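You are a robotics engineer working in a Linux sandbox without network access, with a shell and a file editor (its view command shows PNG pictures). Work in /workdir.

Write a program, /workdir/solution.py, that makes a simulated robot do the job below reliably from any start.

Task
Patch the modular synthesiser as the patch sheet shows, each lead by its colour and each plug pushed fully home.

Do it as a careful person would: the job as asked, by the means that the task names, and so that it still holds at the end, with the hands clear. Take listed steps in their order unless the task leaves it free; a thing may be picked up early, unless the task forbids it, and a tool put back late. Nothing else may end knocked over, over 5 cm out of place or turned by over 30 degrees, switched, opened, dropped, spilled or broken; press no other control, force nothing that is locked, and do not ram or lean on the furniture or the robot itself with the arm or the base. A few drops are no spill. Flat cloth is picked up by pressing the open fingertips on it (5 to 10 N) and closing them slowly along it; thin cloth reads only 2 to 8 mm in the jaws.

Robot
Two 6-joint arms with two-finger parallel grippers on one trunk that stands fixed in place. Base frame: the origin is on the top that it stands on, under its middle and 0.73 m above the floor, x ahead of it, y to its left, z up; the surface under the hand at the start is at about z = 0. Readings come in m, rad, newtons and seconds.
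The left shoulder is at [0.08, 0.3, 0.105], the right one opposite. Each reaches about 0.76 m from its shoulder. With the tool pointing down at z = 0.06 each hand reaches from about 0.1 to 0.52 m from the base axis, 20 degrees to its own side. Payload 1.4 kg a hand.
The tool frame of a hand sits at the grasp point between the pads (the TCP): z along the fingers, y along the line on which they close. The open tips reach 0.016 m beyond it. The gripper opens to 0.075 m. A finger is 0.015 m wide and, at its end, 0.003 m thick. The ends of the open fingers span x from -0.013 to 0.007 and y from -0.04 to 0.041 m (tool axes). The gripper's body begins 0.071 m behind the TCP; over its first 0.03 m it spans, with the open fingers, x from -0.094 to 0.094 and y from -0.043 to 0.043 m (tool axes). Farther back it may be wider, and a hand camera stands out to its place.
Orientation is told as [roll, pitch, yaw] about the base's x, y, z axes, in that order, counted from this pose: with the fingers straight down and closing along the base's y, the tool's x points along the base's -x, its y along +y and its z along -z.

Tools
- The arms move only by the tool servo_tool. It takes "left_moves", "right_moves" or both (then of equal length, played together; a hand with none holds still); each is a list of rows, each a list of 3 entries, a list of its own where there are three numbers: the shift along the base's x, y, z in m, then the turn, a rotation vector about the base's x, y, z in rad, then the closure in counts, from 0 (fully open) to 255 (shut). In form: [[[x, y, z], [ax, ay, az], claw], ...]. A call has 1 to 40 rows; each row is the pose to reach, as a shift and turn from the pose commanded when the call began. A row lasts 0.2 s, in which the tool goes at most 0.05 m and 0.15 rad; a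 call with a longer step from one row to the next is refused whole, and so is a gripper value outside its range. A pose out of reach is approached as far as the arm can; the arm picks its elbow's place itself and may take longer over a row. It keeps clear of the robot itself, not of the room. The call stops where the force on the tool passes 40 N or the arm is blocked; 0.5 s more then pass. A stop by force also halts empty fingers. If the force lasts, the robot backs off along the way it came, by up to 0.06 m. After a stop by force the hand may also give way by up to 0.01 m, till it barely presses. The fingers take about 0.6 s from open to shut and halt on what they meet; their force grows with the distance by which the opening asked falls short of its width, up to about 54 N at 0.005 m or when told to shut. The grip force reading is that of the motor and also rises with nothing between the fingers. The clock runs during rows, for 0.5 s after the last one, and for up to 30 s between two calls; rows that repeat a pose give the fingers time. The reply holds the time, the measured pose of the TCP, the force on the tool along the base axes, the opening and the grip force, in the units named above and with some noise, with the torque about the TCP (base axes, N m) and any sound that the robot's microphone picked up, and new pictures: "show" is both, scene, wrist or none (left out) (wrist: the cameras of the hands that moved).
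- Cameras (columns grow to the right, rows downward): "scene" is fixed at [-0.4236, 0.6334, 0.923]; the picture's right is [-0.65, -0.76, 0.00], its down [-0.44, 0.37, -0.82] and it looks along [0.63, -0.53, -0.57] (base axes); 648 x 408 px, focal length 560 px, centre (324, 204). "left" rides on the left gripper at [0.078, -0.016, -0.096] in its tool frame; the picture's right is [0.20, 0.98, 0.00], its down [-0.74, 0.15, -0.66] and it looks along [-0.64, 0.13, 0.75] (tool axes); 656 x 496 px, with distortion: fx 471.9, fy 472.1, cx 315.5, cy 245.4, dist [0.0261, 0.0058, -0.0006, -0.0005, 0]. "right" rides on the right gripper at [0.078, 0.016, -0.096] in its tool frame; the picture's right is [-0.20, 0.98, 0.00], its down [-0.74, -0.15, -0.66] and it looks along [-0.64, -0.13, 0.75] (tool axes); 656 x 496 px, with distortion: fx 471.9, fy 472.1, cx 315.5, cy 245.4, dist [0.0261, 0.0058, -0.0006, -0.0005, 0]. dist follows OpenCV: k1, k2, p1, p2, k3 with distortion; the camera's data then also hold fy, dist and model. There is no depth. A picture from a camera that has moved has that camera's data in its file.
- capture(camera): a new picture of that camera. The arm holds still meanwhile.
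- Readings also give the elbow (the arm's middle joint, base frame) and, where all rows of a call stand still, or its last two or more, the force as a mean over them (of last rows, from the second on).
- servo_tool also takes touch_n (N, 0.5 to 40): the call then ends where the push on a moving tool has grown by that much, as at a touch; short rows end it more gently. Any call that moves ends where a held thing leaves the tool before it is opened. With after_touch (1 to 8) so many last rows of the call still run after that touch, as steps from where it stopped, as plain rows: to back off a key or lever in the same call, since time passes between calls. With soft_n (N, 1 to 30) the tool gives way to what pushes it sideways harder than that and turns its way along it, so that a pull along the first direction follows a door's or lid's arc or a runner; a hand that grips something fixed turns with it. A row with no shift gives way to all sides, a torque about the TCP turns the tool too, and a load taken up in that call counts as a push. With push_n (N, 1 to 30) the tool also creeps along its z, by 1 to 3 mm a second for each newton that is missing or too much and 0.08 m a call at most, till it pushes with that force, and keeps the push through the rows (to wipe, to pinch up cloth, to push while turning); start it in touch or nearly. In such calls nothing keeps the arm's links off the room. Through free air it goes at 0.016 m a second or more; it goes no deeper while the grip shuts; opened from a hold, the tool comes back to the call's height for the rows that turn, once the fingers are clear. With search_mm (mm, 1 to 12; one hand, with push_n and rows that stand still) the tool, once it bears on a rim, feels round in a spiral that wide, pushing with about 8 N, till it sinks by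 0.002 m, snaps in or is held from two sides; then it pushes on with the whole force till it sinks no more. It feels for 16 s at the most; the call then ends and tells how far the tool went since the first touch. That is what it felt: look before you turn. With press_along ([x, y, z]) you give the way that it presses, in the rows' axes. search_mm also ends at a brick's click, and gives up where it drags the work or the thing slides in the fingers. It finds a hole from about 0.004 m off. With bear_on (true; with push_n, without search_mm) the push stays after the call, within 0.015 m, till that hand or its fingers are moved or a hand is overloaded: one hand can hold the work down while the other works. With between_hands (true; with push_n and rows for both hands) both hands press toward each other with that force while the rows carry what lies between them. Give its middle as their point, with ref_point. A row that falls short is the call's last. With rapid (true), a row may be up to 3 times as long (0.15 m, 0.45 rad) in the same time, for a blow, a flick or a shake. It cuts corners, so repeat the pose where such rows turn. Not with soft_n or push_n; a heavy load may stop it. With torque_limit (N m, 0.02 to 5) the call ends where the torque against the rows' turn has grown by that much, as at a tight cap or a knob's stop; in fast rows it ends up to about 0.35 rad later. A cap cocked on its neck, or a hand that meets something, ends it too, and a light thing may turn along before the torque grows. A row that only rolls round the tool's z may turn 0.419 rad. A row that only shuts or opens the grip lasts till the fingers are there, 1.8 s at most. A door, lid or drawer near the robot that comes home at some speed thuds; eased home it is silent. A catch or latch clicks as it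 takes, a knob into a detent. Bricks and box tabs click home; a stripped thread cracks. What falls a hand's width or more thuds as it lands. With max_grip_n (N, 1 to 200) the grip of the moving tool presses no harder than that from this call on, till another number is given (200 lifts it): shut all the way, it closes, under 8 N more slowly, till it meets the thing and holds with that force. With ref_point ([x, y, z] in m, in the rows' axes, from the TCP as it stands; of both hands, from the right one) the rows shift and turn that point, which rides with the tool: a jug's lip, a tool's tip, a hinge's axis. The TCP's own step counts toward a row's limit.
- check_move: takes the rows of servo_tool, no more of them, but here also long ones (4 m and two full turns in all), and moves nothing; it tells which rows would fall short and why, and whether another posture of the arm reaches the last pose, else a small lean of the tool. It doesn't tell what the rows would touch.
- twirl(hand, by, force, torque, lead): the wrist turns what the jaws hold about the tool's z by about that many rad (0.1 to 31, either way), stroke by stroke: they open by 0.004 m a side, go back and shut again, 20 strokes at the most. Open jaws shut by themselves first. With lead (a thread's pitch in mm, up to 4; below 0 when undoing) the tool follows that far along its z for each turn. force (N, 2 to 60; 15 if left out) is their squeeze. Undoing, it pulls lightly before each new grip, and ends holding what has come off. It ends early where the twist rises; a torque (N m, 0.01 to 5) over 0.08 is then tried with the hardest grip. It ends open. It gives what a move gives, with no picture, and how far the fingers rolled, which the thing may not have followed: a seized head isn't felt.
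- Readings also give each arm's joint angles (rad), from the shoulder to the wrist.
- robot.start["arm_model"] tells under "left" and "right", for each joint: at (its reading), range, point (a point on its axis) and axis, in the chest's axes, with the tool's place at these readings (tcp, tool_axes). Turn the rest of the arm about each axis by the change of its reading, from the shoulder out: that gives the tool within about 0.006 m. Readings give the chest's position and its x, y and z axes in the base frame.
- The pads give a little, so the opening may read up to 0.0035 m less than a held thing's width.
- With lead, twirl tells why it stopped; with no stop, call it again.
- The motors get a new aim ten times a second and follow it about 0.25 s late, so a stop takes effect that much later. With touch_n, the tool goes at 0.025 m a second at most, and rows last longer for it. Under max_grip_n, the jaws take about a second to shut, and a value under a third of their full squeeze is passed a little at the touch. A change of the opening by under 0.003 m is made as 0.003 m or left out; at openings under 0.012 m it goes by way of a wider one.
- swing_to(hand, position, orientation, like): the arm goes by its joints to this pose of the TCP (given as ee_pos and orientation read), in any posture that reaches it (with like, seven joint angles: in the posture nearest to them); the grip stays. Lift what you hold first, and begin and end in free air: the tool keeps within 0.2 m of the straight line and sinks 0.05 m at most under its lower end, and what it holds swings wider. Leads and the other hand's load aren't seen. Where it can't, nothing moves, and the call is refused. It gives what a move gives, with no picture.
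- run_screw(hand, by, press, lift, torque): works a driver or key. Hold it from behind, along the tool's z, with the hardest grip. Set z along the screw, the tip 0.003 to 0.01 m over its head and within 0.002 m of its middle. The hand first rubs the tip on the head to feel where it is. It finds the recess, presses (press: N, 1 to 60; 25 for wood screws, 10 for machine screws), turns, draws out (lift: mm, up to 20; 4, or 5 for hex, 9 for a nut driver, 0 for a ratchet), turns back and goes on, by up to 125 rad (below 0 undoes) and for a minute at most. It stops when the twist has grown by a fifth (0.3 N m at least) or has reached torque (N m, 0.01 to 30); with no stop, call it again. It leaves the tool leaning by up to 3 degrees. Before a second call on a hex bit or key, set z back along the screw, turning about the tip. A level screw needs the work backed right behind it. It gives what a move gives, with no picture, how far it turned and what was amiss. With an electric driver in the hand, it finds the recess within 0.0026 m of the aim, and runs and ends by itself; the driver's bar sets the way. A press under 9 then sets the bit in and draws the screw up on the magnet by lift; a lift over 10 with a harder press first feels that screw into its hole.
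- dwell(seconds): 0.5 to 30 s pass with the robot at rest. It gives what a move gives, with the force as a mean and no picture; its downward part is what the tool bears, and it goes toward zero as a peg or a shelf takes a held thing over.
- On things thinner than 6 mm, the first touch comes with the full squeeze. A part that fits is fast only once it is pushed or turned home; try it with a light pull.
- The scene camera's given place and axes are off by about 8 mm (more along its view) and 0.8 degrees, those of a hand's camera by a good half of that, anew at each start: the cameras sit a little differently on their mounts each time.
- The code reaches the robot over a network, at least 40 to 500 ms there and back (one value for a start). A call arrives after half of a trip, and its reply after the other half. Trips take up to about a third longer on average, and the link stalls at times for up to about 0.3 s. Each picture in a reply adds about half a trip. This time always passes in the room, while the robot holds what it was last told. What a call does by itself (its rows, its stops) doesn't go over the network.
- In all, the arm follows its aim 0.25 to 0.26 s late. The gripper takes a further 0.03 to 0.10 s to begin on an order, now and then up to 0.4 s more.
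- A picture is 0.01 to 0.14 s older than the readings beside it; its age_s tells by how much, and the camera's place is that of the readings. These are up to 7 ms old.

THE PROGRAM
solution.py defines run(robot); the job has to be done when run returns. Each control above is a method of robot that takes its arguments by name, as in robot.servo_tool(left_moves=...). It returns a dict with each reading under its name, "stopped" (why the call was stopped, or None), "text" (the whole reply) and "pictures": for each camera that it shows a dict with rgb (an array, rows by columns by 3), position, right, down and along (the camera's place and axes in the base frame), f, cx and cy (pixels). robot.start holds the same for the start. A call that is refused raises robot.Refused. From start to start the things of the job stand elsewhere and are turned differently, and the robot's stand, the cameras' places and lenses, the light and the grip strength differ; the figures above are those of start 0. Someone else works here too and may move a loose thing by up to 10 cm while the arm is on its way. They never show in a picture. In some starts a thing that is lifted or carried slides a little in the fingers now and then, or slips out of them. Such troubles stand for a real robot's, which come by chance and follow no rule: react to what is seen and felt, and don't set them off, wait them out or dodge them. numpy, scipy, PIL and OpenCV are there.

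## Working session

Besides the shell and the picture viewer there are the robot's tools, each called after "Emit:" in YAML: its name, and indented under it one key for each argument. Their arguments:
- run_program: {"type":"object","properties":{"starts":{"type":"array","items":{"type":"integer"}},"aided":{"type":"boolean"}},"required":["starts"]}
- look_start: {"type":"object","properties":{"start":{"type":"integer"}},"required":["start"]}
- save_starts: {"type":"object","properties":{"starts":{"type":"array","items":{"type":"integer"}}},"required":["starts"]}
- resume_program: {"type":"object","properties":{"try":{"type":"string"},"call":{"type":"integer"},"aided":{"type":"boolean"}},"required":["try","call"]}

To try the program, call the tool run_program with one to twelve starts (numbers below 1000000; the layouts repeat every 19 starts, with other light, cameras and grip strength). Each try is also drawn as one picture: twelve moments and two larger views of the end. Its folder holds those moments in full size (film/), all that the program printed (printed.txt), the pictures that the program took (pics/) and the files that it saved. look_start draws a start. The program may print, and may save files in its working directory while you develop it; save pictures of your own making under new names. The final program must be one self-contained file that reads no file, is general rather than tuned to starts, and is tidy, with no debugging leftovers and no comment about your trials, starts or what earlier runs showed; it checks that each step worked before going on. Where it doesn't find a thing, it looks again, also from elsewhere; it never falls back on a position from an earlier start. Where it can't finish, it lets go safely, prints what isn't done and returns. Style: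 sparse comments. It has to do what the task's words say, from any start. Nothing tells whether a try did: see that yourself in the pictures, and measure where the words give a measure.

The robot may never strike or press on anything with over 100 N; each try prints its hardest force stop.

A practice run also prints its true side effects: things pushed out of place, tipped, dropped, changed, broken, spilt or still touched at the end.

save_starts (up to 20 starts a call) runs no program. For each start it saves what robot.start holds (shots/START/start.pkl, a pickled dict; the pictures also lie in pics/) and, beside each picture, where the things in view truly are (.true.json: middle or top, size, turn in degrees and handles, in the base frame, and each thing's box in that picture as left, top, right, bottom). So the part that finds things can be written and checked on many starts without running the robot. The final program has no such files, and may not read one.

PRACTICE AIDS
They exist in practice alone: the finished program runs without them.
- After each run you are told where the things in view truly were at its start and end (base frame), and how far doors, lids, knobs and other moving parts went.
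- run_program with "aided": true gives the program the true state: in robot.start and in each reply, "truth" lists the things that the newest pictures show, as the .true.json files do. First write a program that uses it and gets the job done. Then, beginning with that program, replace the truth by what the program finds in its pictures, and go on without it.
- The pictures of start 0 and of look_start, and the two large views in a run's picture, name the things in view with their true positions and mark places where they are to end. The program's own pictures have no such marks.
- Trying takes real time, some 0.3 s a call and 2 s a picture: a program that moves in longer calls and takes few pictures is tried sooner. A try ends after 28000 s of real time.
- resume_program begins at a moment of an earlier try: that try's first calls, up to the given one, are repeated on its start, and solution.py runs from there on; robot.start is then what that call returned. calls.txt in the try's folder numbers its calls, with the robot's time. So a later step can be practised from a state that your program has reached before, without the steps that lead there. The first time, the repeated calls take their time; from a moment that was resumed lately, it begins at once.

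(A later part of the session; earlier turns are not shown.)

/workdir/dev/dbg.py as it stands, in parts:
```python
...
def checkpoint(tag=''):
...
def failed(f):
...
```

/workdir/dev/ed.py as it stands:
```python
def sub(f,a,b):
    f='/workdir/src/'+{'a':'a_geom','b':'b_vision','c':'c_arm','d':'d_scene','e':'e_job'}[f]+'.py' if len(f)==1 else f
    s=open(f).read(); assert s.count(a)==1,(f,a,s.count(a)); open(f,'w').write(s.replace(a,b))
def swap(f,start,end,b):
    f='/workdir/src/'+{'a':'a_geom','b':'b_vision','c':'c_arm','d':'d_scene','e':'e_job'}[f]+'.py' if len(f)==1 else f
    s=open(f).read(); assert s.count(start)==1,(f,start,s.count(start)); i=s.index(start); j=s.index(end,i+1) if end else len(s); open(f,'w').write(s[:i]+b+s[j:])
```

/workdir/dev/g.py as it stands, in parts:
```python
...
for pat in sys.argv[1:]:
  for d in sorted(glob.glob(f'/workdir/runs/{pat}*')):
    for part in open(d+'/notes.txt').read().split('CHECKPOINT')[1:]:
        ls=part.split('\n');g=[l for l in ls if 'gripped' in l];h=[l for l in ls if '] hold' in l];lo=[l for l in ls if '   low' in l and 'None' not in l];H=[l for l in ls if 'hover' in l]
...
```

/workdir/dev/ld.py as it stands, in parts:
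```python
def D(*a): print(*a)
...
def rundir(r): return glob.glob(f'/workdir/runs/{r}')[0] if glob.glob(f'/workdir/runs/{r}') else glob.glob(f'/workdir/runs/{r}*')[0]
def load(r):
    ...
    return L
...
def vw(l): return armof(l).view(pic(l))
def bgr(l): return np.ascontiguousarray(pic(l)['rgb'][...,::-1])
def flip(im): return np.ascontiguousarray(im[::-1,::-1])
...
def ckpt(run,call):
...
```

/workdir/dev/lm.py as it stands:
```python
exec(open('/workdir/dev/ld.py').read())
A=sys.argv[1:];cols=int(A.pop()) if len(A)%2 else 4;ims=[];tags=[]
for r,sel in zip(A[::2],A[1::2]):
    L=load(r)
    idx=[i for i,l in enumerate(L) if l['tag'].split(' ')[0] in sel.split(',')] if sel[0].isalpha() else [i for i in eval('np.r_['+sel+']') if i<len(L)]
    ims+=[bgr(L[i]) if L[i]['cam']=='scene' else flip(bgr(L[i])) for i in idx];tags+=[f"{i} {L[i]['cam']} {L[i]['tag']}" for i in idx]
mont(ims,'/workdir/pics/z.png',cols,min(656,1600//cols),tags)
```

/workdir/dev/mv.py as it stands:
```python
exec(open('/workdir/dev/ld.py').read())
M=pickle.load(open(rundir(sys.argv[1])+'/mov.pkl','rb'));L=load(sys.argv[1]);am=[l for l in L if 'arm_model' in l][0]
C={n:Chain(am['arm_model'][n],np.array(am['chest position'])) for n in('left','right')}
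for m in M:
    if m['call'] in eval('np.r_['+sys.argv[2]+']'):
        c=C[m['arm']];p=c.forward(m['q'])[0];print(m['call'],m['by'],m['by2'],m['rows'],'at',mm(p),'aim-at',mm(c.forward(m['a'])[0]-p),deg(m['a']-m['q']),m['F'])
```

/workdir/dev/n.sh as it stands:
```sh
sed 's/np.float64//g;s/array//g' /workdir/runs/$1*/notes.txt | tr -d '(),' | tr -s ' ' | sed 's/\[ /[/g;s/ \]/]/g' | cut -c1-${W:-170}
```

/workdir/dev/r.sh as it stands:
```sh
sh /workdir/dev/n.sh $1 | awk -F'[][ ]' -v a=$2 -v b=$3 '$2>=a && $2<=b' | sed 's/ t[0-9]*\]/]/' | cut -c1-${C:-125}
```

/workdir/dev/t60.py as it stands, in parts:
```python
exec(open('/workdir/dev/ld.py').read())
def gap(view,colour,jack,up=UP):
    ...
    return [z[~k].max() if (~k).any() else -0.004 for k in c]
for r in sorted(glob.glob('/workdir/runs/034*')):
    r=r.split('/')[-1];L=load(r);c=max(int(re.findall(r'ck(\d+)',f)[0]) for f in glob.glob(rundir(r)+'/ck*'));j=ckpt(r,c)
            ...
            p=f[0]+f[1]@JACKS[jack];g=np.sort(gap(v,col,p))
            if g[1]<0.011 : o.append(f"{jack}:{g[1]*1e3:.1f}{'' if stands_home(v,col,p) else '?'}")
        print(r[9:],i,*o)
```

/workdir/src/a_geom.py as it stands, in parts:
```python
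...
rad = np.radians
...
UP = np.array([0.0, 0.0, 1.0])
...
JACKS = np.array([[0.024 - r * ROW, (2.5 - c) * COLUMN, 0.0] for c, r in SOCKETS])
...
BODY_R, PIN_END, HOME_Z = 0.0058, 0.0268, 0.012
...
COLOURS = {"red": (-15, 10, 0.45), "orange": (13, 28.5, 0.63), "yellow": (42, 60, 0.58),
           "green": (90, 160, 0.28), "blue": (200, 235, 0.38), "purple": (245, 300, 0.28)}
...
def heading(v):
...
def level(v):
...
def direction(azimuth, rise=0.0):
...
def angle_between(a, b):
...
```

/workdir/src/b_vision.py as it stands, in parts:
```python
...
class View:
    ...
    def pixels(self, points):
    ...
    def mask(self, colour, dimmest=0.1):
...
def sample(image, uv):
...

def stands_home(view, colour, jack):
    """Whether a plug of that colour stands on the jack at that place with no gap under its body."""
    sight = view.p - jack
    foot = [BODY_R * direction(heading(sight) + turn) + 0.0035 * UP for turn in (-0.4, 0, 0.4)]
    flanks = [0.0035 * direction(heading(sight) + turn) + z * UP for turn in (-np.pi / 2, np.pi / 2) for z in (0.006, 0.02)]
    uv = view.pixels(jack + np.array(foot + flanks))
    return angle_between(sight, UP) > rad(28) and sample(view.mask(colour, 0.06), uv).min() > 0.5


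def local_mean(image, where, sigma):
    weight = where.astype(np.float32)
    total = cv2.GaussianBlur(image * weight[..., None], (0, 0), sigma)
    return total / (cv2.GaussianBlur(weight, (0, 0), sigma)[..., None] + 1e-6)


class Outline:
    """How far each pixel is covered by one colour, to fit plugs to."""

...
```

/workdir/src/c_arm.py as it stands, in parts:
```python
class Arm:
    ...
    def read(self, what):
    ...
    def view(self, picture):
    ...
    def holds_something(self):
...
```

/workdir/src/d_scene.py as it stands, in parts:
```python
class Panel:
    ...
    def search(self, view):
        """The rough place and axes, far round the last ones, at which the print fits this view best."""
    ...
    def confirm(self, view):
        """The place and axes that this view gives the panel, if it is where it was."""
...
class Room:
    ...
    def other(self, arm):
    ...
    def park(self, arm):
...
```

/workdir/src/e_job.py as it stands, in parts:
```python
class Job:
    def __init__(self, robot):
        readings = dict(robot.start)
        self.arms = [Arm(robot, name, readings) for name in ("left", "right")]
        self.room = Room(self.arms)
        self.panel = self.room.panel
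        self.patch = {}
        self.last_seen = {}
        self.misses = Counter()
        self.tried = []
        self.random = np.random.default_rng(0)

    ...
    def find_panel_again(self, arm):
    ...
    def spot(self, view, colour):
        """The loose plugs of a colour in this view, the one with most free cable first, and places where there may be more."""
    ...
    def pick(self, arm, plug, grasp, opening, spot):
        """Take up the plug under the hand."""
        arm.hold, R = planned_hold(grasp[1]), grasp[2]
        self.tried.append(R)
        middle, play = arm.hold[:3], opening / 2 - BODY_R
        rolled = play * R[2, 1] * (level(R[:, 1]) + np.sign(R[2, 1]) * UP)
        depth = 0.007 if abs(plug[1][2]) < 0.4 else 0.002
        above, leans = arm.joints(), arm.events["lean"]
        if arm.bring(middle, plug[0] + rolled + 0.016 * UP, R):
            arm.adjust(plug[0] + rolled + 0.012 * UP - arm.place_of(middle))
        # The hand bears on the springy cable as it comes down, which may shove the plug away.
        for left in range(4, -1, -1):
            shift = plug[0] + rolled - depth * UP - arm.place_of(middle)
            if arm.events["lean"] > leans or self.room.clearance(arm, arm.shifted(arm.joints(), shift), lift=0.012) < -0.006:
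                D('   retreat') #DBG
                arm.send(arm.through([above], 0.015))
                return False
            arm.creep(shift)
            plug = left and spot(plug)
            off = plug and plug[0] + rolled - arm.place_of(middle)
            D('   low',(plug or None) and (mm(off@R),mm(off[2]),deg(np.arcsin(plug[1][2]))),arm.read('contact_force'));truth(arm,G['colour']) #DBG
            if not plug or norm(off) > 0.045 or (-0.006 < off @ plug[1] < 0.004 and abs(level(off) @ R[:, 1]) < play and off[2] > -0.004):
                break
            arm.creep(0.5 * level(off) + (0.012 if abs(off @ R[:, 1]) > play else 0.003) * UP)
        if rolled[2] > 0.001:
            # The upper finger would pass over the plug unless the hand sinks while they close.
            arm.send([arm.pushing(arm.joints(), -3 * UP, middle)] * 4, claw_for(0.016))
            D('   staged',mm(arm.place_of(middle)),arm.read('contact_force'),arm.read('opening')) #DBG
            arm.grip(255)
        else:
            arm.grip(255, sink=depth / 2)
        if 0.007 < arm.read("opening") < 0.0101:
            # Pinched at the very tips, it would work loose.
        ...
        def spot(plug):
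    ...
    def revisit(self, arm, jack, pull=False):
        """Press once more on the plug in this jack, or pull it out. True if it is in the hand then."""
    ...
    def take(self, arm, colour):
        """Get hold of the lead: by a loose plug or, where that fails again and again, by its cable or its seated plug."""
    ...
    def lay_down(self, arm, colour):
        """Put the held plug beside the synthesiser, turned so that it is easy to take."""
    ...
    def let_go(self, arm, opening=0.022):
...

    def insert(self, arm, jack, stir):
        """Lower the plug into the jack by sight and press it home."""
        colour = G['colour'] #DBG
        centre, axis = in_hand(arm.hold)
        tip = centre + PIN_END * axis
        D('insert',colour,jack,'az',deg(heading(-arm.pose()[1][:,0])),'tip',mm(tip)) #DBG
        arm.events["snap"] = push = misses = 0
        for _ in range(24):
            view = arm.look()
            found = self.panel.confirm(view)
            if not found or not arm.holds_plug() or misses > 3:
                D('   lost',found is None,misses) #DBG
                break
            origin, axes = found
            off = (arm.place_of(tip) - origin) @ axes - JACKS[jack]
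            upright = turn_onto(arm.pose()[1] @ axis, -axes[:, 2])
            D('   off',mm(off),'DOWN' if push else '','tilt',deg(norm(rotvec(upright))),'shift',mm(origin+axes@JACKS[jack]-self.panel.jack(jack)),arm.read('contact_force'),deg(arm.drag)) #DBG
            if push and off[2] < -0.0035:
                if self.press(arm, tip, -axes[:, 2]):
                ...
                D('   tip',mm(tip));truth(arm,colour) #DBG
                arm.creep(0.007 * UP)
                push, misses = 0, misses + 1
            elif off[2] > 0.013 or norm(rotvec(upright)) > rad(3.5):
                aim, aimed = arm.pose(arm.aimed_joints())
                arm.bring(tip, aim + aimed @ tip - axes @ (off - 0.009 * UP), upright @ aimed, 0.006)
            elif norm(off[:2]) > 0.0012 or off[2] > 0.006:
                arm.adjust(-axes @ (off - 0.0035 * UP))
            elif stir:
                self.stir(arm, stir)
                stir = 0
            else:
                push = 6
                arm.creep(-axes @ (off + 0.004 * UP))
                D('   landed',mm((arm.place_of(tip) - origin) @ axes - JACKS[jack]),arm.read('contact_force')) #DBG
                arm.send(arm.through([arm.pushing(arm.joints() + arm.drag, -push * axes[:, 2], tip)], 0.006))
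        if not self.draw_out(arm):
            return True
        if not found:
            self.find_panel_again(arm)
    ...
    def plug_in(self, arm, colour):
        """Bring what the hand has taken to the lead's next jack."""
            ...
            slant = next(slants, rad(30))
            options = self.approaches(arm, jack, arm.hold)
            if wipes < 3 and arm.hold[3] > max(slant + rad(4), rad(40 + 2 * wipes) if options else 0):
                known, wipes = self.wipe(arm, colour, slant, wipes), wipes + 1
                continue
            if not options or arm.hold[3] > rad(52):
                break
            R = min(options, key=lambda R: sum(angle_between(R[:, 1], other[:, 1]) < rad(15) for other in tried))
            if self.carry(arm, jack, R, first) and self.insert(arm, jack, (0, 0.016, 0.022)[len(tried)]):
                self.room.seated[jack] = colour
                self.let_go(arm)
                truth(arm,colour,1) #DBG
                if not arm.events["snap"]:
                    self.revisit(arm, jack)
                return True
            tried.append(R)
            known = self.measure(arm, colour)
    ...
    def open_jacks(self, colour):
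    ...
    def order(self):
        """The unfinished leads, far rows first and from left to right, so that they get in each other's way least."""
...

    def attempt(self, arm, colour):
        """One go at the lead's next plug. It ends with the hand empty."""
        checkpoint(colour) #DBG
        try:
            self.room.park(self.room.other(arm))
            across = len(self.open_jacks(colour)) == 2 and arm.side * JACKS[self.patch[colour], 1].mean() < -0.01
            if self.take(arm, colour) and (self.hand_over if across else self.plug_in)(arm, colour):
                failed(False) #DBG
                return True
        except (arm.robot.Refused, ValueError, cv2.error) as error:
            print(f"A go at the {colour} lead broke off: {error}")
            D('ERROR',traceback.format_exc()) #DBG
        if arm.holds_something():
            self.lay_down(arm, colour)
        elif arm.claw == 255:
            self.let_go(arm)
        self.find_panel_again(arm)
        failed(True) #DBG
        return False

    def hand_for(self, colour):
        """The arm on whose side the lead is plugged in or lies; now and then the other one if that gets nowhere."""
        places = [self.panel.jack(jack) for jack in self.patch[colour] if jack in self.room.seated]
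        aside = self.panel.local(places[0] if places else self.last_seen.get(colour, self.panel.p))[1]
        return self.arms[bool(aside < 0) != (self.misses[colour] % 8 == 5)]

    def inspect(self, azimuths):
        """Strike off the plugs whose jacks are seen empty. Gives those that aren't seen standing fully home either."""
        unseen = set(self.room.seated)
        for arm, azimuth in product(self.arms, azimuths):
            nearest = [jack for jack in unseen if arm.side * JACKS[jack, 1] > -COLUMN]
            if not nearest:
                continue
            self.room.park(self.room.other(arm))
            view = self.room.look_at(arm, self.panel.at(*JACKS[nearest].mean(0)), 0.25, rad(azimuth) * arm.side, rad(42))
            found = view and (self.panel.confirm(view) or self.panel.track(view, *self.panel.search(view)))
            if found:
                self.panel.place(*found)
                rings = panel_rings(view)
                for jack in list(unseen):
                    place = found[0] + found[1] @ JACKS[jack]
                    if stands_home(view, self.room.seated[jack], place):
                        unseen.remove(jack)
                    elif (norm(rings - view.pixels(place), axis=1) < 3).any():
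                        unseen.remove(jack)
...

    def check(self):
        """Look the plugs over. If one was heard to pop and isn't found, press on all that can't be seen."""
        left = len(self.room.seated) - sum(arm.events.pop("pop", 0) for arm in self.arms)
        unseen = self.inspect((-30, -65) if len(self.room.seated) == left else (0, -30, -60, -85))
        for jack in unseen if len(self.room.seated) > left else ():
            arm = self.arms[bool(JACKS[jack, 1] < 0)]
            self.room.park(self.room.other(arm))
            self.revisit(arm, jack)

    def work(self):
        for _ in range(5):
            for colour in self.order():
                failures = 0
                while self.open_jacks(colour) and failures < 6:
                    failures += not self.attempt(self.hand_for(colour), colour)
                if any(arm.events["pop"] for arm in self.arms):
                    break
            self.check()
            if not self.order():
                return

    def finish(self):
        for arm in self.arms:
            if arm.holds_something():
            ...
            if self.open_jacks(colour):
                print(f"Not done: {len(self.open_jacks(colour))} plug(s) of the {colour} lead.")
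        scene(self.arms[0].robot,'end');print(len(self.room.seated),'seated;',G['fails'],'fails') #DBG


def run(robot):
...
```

View /workdir/pics/z.png

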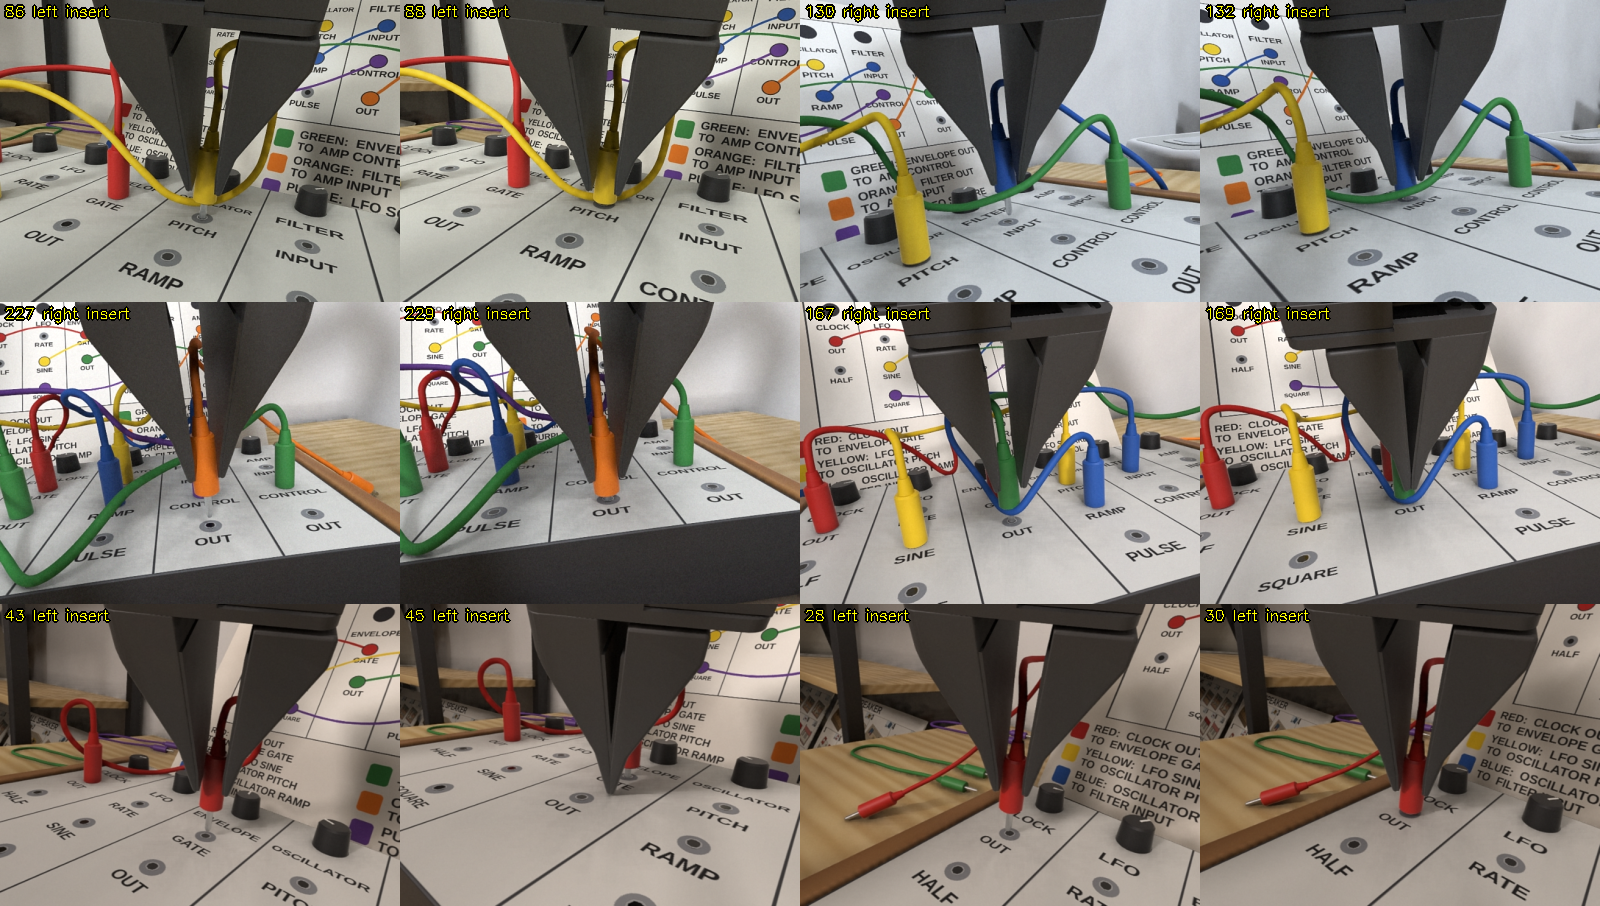

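```bash
cd /workdir && C=130 sh dev/r.sh 034_start18 75 81 | grep -v "true.*0.063"; python3 dev/mv.py 034_start18 244:262 | cut -c1-110;  C=100 sh dev/r.sh 034_start46 158 166; python3 dev/lm.py 034_start18 74,75,76,79 034_start16 122,123,124,127 034_start59 104,105,106,109 034_start26 100,101,102,105 4
```

```text
[75 c242] find green [251.7 -206.6 0.] True [[241. -217.4 6.9] 70.1 0.0 [224.8 -194.6 7.1] 127.7 0.0] [[234.9 -208.7 5.8]]
[76 c244] hover x cost 0.4 60 [0.5 -0. -0.87] skew 0 [-44.4 -250.8 -44.9] [-5.2 0. 0.1] 76.2 0.0
[76 c244] true [0.241 -0.219 0.014] -50 106 [-0.001 0.028]
[76 c244] true [0.226 -0.195 0.006] 36 90 [-0.001 0.013]
[77 c248] low [18.4 -15.3 10.7] -0.1 0.0 [-3.2 -2.1 8.2]
[77 c248] true [0.251 -0.215 0.011] -40 102 [-0.002 0.025]
[77 c248] true [0.232 -0.19 0.009] 28 101 [-0.004 0.022]
[78 c251] low [2. -12.3 6.3] -4.4 0.0 [-0.3 -10.7 11.4]
[78 c251] true [0.247 -0.202 0.013] -33 101 [0.0 0.026]
[78 c251] true [0.23 -0.18 0.008] 38 96 [-0.003 0.018]
[79 c254] low [-7. 1.5 2.] -5.2 0.0 [-0.8 -4.4 9.1]
[79 c254] true [0.263 -0.192 0.01] -55 100 [-0.002 0.022]
[79 c254] true [0.232 -0.18 0.01] 7 105 [-0.005 0.025]
[80 c257] low [-8.2 -1.4 2.7] -6.4 0.0 [-4.6 -3.7 23.7]
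[80 c257] true [0.265 -0.194 0.01] -50 99 [-0.002 0.023]
[80 c257] true [0.233 -0.18 0.009] 14 103 [-0.004 0.023]
[80 c259] low None [-11. -5.2 36.4]
[80 c259] true [0.264 -0.194 0.01] -47 97 [-0.001 0.022]
[80 c259] true [0.232 -0.182 0.009] 15 100 [-0.004 0.021]
[80 c260] said stopped in row 1 right hand: the force on the tool passed its limit at 42 N the readings are from after the stop; t
[80 c260] RESYNC 33.6 [1.3 0.7 -1.5]
[80 c260] gripped p=[242.6 -186.8 32.3] z=[0.23 0.69 -0.69] F=[1.3 0.7 -1.5] open=0.025 gf=0.1
[80 c260] true [0.271 -0.195 0.007] -24 87 [-0.003 0.016]
[80 c260] true [0.243 -0.183 0.008] 23 97 [-0.003 0.019]
[81 c264] refind [2. 0.6 -1.2]
[81 c264] FAIL real 938.1 cpu 63.9
[81 c264] CHECKPOINT 264 green
245 bring pick 3 at [ 235.6 -226.8   34.8] aim-at [-1.6  2.3  0.2] [ 0.6 -0.1  0.1  0.2 -0.1  0.1] [-0.3 -0.6 
246 creep adjust 3 at [ 232.5 -225.6   29.3] aim-at [0.1 2.1 1. ] [ 0.8 -0.6  0.  -0.   0.1  0.9] [ 1.6 -2.6  
247 creep pick 6 at [ 235.7 -220.2   18.8] aim-at [-3.8 -2.3 -8.7] [ 0.7  0.3  0.8 -0.9  2.4  0.9] [-3.2 -2.1 
249 creep pick 6 at [ 230.3 -205.3   31.7] aim-at [-1.8 -0.9 -0.7] [-0.1 -0.1 -0.1  0.7  0.5 -0.1] [ 2.9 -4.4 
250 creep pick 7 at [ 234.7 -193.8   22.8] aim-at [-11.2  -1.3 -13.9] [ 0.9  1.   1.5 -0.2  2.7  0.3] [ -0.3 -
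252 creep pick 5 at [ 229.9 -190.3   35.6] aim-at [2.3 0.7 2.6] [ 0.8 -0.6 -0.6  0.3  0.6  1. ] [ 1.1 -1.3 -2.
253 creep pick 8 at [ 227.4 -180.7   22. ] aim-at [ -5.9  -4.6 -13.6] [ 0.7  0.7  1.  -0.2  3.6  1.5] [-0.8 -4
255 creep pick 3 at [ 228.1 -181.5   27.1] aim-at [ 3.  -1.2  3.1] [ 0.  -0.3 -1.   0.9  0.5 -0.1] [-2.5  0.9 
256 creep pick 6 at [ 228.4 -182.1   22.4] aim-at [ -2.9  -2.6 -13.6] [ 0.1  1.6  1.8 -3.9  2.  -1.2] [-4.6 -3
258 creep pick 3 at [ 228.6 -182.7   26.9] aim-at [ 2.2 -1.7  3.3] [-0.3 -0.5 -0.9  1.3  0.4 -0.8] [-0.4  1.4 
259 creep pick 6 at [ 230.1 -184.3   27.1] aim-at [ -6.4  -1.9 -19.1] [ 0.2  2.8  2.5 -5.3  2.4 -2. ] [-11.   
260 grip pick 3 at [ 242.6 -186.8   32.3] aim-at [ 0. -0.  0.] [-0.  0. -0.  0. -0. -0.] [ 1.3  0.7 -1.5]
261 grip let_go 3 at [ 235.2 -184.2   31.3] aim-at [ 7.4 -2.6  1. ] [-0.5  0.3 -0.2 -2.3 -0.2 -0.3] [ 0.3 -0.2
[158 c518] off [-1.5 7.2 9.7] tilt 1.8 shift [0.1 -0.9 1.5] [1.1 -2.2 1.6] [0. 0. 0. 0. 0. 0.]
[159 c520] off [-0.4 9. 5.7] tilt 3.3 shift [-0.3 -0.6 1.1] [-1.4 8. -2.3] [0.2 0.1 -0.1 -0.8 -0.4 0
[160 c522] off [-2.8 8.7 3.8] tilt 5 shift [-0.2 -1. 1.] [-1.6 12.1 -2.9] [0.2 0.3 -0.5 -0.8 -0.7 0.
[161 c524] off [-1.3 4.7 1.6] tilt 2.8 shift [0.1 -0.9 1.6] [2. -0.8 1.] [0.2 0.3 -0.5 -0.8 -0.7 0.3
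[162 c526] off [-1.9 6.5 4.3] tilt 4.1 shift [-0.5 -0.7 1.2] [-1. 8.2 -2.5] [0.2 0.2 -0.4 -0.8 -0.9 
[163 c528] off [-1.3 3.8 1.7] tilt 2.2 shift [0.2 -1.1 1.5] [2.4 -3. 2.4] [0.2 0.2 -0.4 -0.8 -0.9 0.
[164 c530] off [-2.5 5.3 3.6] tilt 3.1 shift [-0.3 -0.9 1.1] [-0.8 7.4 -1.2] [0.3 0.3 -0.6 -0.8 -0.8
[165 c532] off [-3.4 5.9 3.5] tilt 4.7 shift [-0.2 -0.8 1.2] [-1.7 8.1 -2.] [0.2 0.2 -0.4 -0.8 -1. 0
[166 c534] off [-0.9 3.6 1.3] tilt 2.2 shift [0.1 -0.7 1.9] [1.9 -6.9 2.7] [0.2 0.2 -0.4 -0.8 -1. 0.
```

View /workdir/pics/z.png

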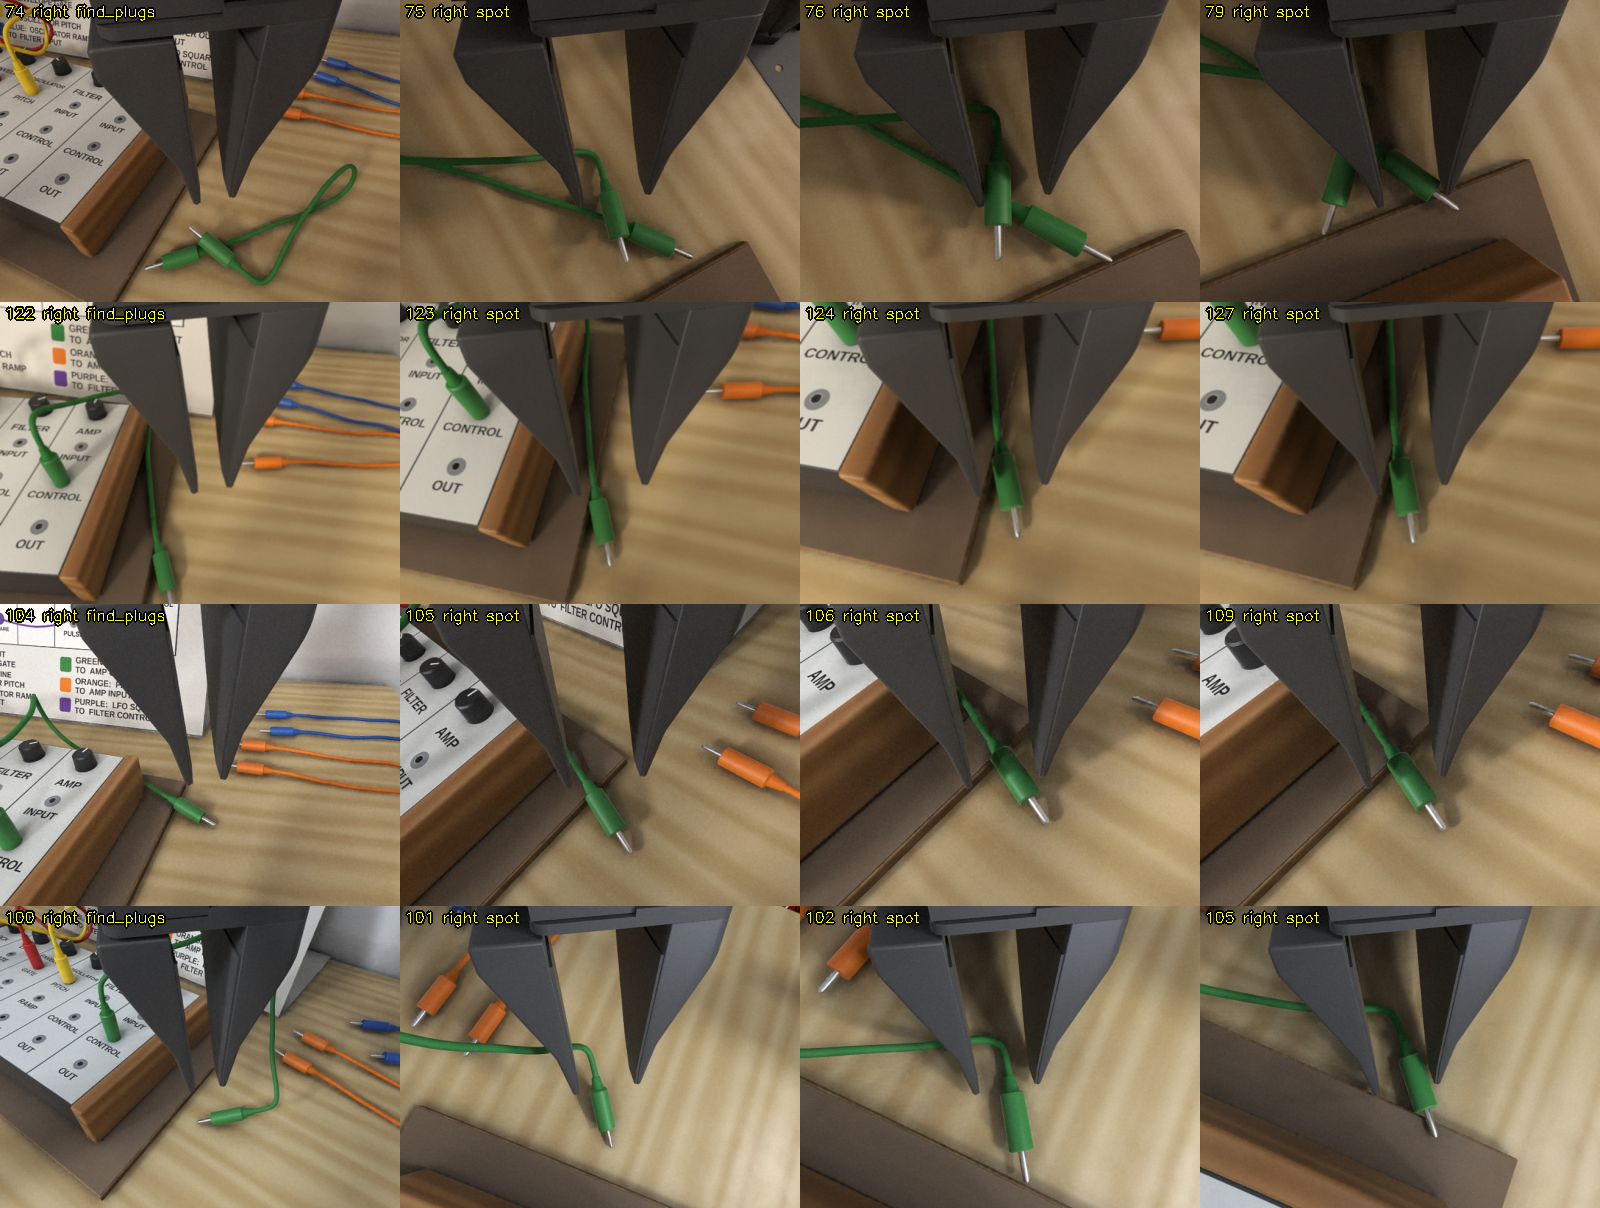

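```bash
cd /workdir && python3 dev/lm.py 034_start46 149,151,155,156,157,164,181,183,190,227,229,230 4; python3 dev/s.py 034_start46 | tail -6
```

```text
394 blue p118 f H60/0 l g10.4 (-2,15,60° t60) W (-5,18,39° t38) I8az-30...... @0.7 v-4 P15 snap OK
432 purple p131 f H68/3 l l staged g10.8 (0,20,60°) W (-4,24,30° s28) I4az30..... @0.1 v-4 P15 snap OK
477 purple p144 f H46/0 H68/1 H32/0 l g0.0 R1 FAIL
494 purple p150 f H60/1 H76/2 l? g10.4 (-3,19,58°) W (-6,22,38°) I11az17........................ (-5,20,37°) I11az-1...... stir........ @1.2 v-4 P15 snap OK
603 orange p197 f H60/0 l g10.4 (1,19,65° t60) W (-5,25,29° t28) I12az-30..... @1.5 v-3 v-3... @0.6 v-4 P15 snap OK
653 orange p214 f H76/2 l g10.4 (-2,18,75° t74) W (-6,20,38° t38) I13az59....... @1.3 v-4 P15 snap OK i i i i
```

View /workdir/pics/z.png

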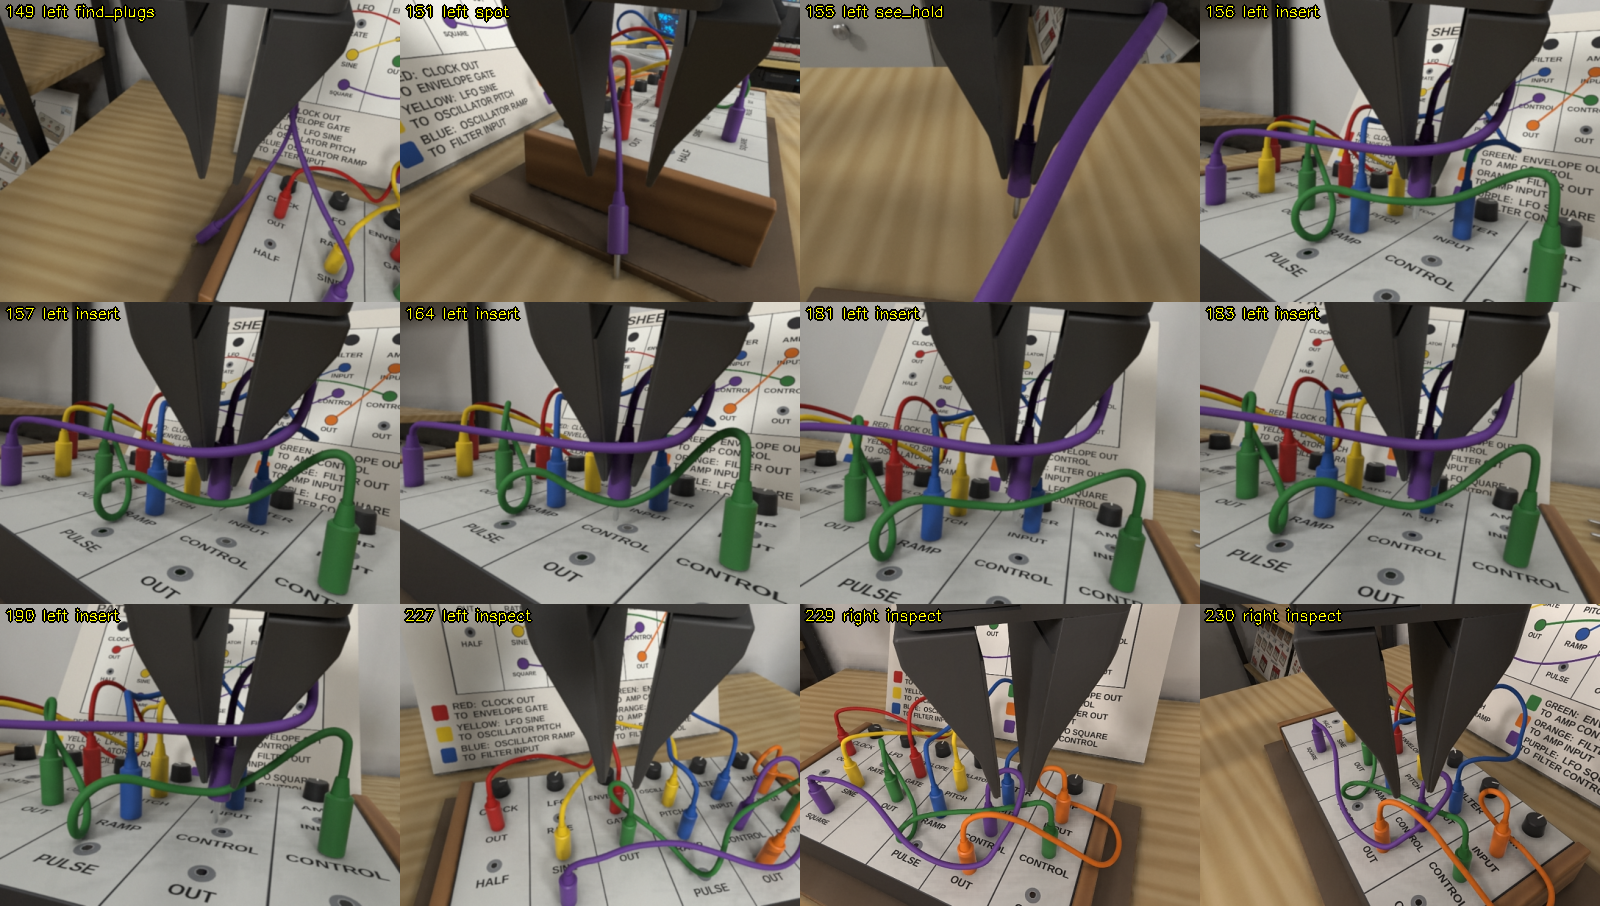

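```bash
cd /workdir && cat > dev/t61.py <<'E'
exec(open('/workdir/dev/ld.py').read())
ims=[]
for pat in sys.argv[2:]:
 for r in sorted(glob.glob(f'/workdir/runs/{pat}*')):
    r=r.split('/')[-1];L=load(r);txt=open(rundir(r)+'/notes.txt').read();row=[]
    for jack in eval(sys.argv[1]):
        m=re.search(r'\[(\d+) c\d+ t\d+\] insert \w+ %d az'%jack,txt)
        im=cv2.resize(flip(bgr(L[int(m[1])+1])),(320,242),interpolation=cv2.INTER_AREA) if m else np.zeros((242,320,3),np.uint8)
        cv2.putText(im,f'{r[9:]} j{jack}',(3,14),0,0.5,(0,255,255));row.append(im)
    ims.append(np.vstack(row))
cv2.imwrite('/workdir/pics/z.png',np.hstack(ims))
E
python3 dev/t61.py "(5,7,6,11)" 034
```

```text
(no output)
```

View /workdir/pics/z.png

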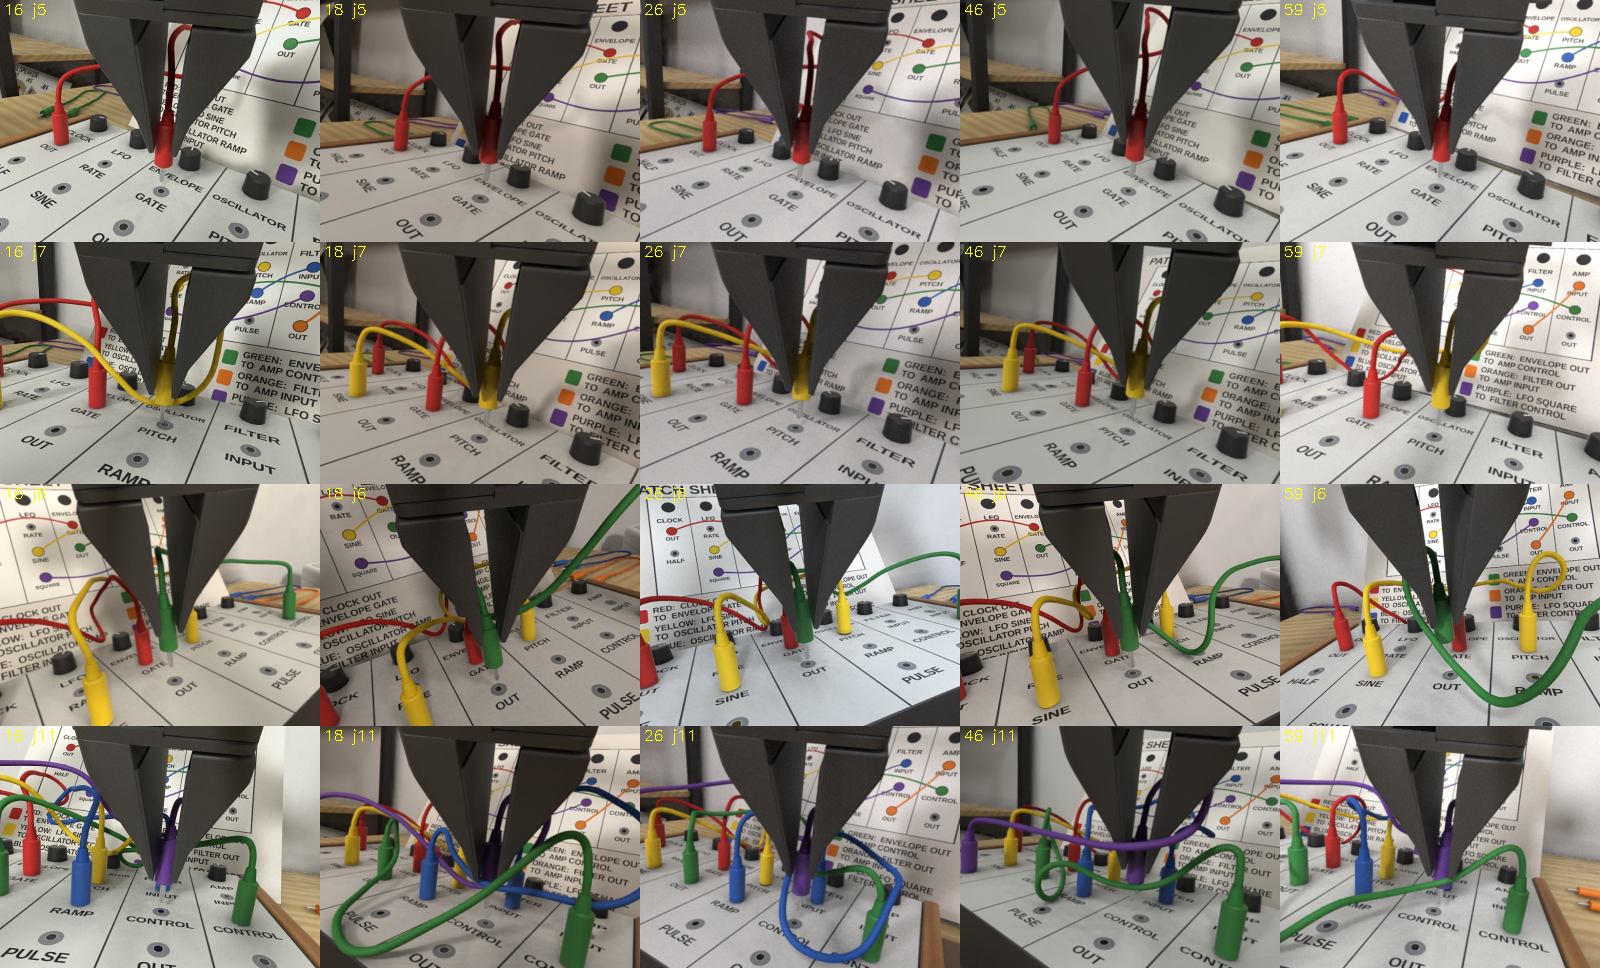

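```bash
cd /workdir && cp -r src /tmp/src_034 && python3 - <<'E'
exec(open('dev/ed.py').read())
swap('b','def stands_home','def local_mean','''def stands_home(view, colour, jack):
    """Whether a plug of that colour is seen standing on the jack at that place with no gap under its body."""
    sight = view.p - jack
    rim = jack + [BODY_R * direction(heading(sight) + turn) for turn in (-0.6, -0.3, 0, 0.3, 0.6)]
    heights = np.r_[-0.002, 0.0026:0.008:0.001, 0.012:0.025:0.003]
    coloured = sample(view.mask(colour, 0.06), view.pixels(rim[:, None] + np.outer(heights, UP))) > 0.5
    feet = ~coloured[:, 0] & coloured[:, 1:7].all(1)
    return angle_between(sight, UP) > rad(28) and feet.sum() > 1 and coloured[:, 7:].mean() > 0.5


def cable_beside(view, jack):
    toward = heading(view.p - jack)
    points = [0.007 * direction(toward + turn) + z * UP for z, span in ((0.002, 3), (0.008, 1.5)) for turn in np.linspace(-span, span, 12)]
    return sum(sample(view.mask(colour), view.pixels(jack + points)).sum() for colour in COLOURS) > 2


''')
sub('e','''        rolled = play * R[2, 1] * (level(R[:, 1]) + np.sign(R[2, 1]) * UP)
        depth = 0.007 if abs(plug[1][2]) < 0.4 else 0.002
''','''        lying = abs(plug[1][2]) < 0.4
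        rolled = lying * play * R[2, 1] * (level(R[:, 1]) + np.sign(R[2, 1]) * UP)
        depth = 0.007 if lying else 0.002
''')
sub('e','''            plug = left and spot(plug)
''','''            blocked = arm.read("contact_force")[2] > 16
            plug = left and not blocked and spot(plug)
''')
sub('e','        if rolled[2] > 0.001:','        if rolled[2] > 0.001 or blocked:')
sub('e','''        arm.events["snap"] = push = misses = 0
        for _ in range(24):
''','''        arm.events["snap"] = push = misses = stirs = 0
        for step in range(32):
''')
sub('e','or misses > 3:','or misses > 3 or step > 12 + 5 * (misses + stirs):')
sub('e','''            elif stir:
                self.stir(arm, stir)
                stir = 0
''','''            elif stirs < (2 if cable_beside(view, origin + axes @ JACKS[jack]) else bool(effort)):
                self.stir(arm, 0.016 + 0.006 * (stirs > 0 or effort > 1))
                stirs += 1
''')
sub('e','def insert(self, arm, jack, stir):','def insert(self, arm, jack, effort):')
sub('e','self.insert(arm, jack, (0, 0.016, 0.022)[len(tried)])','self.insert(arm, jack, len(tried))')
swap('e','    def attempt(self','    def hand_for','''    def advance(self, arm, colour):
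        across = len(self.open_jacks(colour)) == 2 and arm.side * JACKS[self.patch[colour], 1].mean() < -0.01
        return self.take(arm, colour) and (self.hand_over if across else self.plug_in)(arm, colour)

    def make_sure(self, arm, colour, jack):
        """Press on a plug that isn't seen home. The second time, set it anew, for a cable may be caught under it."""
        self.doubts[jack] += 1
        return not self.revisit(arm, jack, pull=self.doubts[jack] == 2) or self.plug_in(arm, colour)

    def attempt(self, step, arm, colour, *more):
        """One go at a lead. It ends with the hand empty."""
        checkpoint(colour) #DBG
        try:
            self.room.park(self.room.other(arm))
            if step(arm, colour, *more):
                failed(False) #DBG
                return True
        except (arm.robot.Refused, ValueError, cv2.error) as error:
            print(f"A go at the {colour} lead broke off: {error}")
            D('ERROR',traceback.format_exc()) #DBG
        if arm.holds_something():
            self.lay_down(arm, colour)
        elif arm.claw == 255:
            self.let_go(arm)
        self.find_panel_again(arm)
        failed(True) #DBG
        return False

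''')
swap('e','    def inspect(self','            nearest = [jack','''    def inspect(self):
        """Strike off the plugs whose jacks are seen empty. Gives those that aren't seen standing fully home either."""
        unseen = set(self.room.seated)
        for azimuths, arm, turn in product(((-30, -65), (5, -90)), self.arms, (0, 1)):
''')
sub('e','rad(azimuth) * arm.side, rad(42))','rad(azimuths[turn]) * arm.side, rad(42))')
swap('e','    def check(self','    def finish','''    def check(self):
        """Look the plugs over and see to the doubtful ones. True if none needed that."""
        for arm in self.arms:
            arm.events["pop"] = 0
        self.unseen = self.inspect()
        doubtful = {jack: self.room.seated[jack] for jack in self.unseen if self.doubts[jack] < 3}
        for jack, colour in doubtful.items():
            aside = 2 * JACKS[self.patch[colour], 1].sum() - JACKS[jack, 1]
            self.attempt(self.make_sure, self.arms[bool(aside < 0)], colour, jack)
        return not doubtful

    def work(self):
        for _ in range(7):
            for colour in self.order():
                failures = 0
                while self.open_jacks(colour) and failures < 6:
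                    failures += not self.attempt(self.advance, self.hand_for(colour), colour)
                if any(arm.events["pop"] for arm in self.arms):
                    break
            if self.check() and not self.order():
                return

''')
sub('e','''        self.misses = Counter()
''','''        self.misses, self.doubts = Counter(), Counter()
        self.unseen = set()
''')
sub('e','''of the {colour} lead.")
''','''of the {colour} lead.")
            elif self.unseen.intersection(jacks):
                print(f"Not confirmed: a plug of the {colour} lead couldn't be seen to stand fully home.")
''')
E
sed -i 's/if g\[1\]<0.011 :/if g[1]<0.003 and not stands_home(v,col,p):/' dev/t60.py; python3 dev/t60.py | tr '\n' ';'
cat > dev/t62.py <<'E'
exec(open('/workdir/dev/ld.py').read())
ims=[]
for r in sorted(glob.glob('/workdir/runs/034*')):
    r=r.split('/')[-1];L=load(r);txt=open(rundir(r)+'/notes.txt').read();o=[]
    c=max(int(re.findall(r'ck(\d+)',f)[0]) for f in glob.glob(rundir(r)+'/ck*'));j=ckpt(r,c)
    for m in re.finditer(r'insert \w+ (\d+) az.*?\[(\d+) c\d+ t\d+\]    landed',txt,re.S):
        l=L[int(m[2])-1];v=vw(l);f=j.panel.confirm(v)
        if not f: continue
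        p=f[0]+f[1]@JACKS[int(m[1])];b=cable_beside(v,p);u,w=v.pixels(p).astype(int)
        im=flip(bgr(l)[w-50:w+70,u-60:u+60]);cv2.putText(im,f'{r[9:]} j{m[1]}'+'!!!'*int(b),(3,14),0,0.45,(0,0,255) if b else (255,0,0),1+int(b));ims.append(im)
ims+=[0*ims[0]]*(-len(ims)%13)
cv2.imwrite('/workdir/pics/z.png',np.vstack([np.hstack(ims[k:k+13]) for k in range(0,len(ims),13)]))
E
python3 dev/t62.py
```

```text
16 230;16 231 5:1.2? 7:1.8?;16 232 10:1.0?;18 193 5:2.4?;18 194 4:1.2? 5:0.6? 6:1.6?;18 195;18 196 0:0.6?;26 206 11:0.8?;26 207 11:1.2? 14:1.4?;26 208 4:0.8?;26 209 0:1.0? 5:0.6? 14:1.8?;46 227 5:1.4? 11:1.2? 14:1.0?;46 228;46 229 0:0.6?;46 230 7:1.4? 11:1.2? 14:1.4?;59 282 5:1.6? 6:-4.0?;59 283 4:1.2?;59 284;59 285;
```

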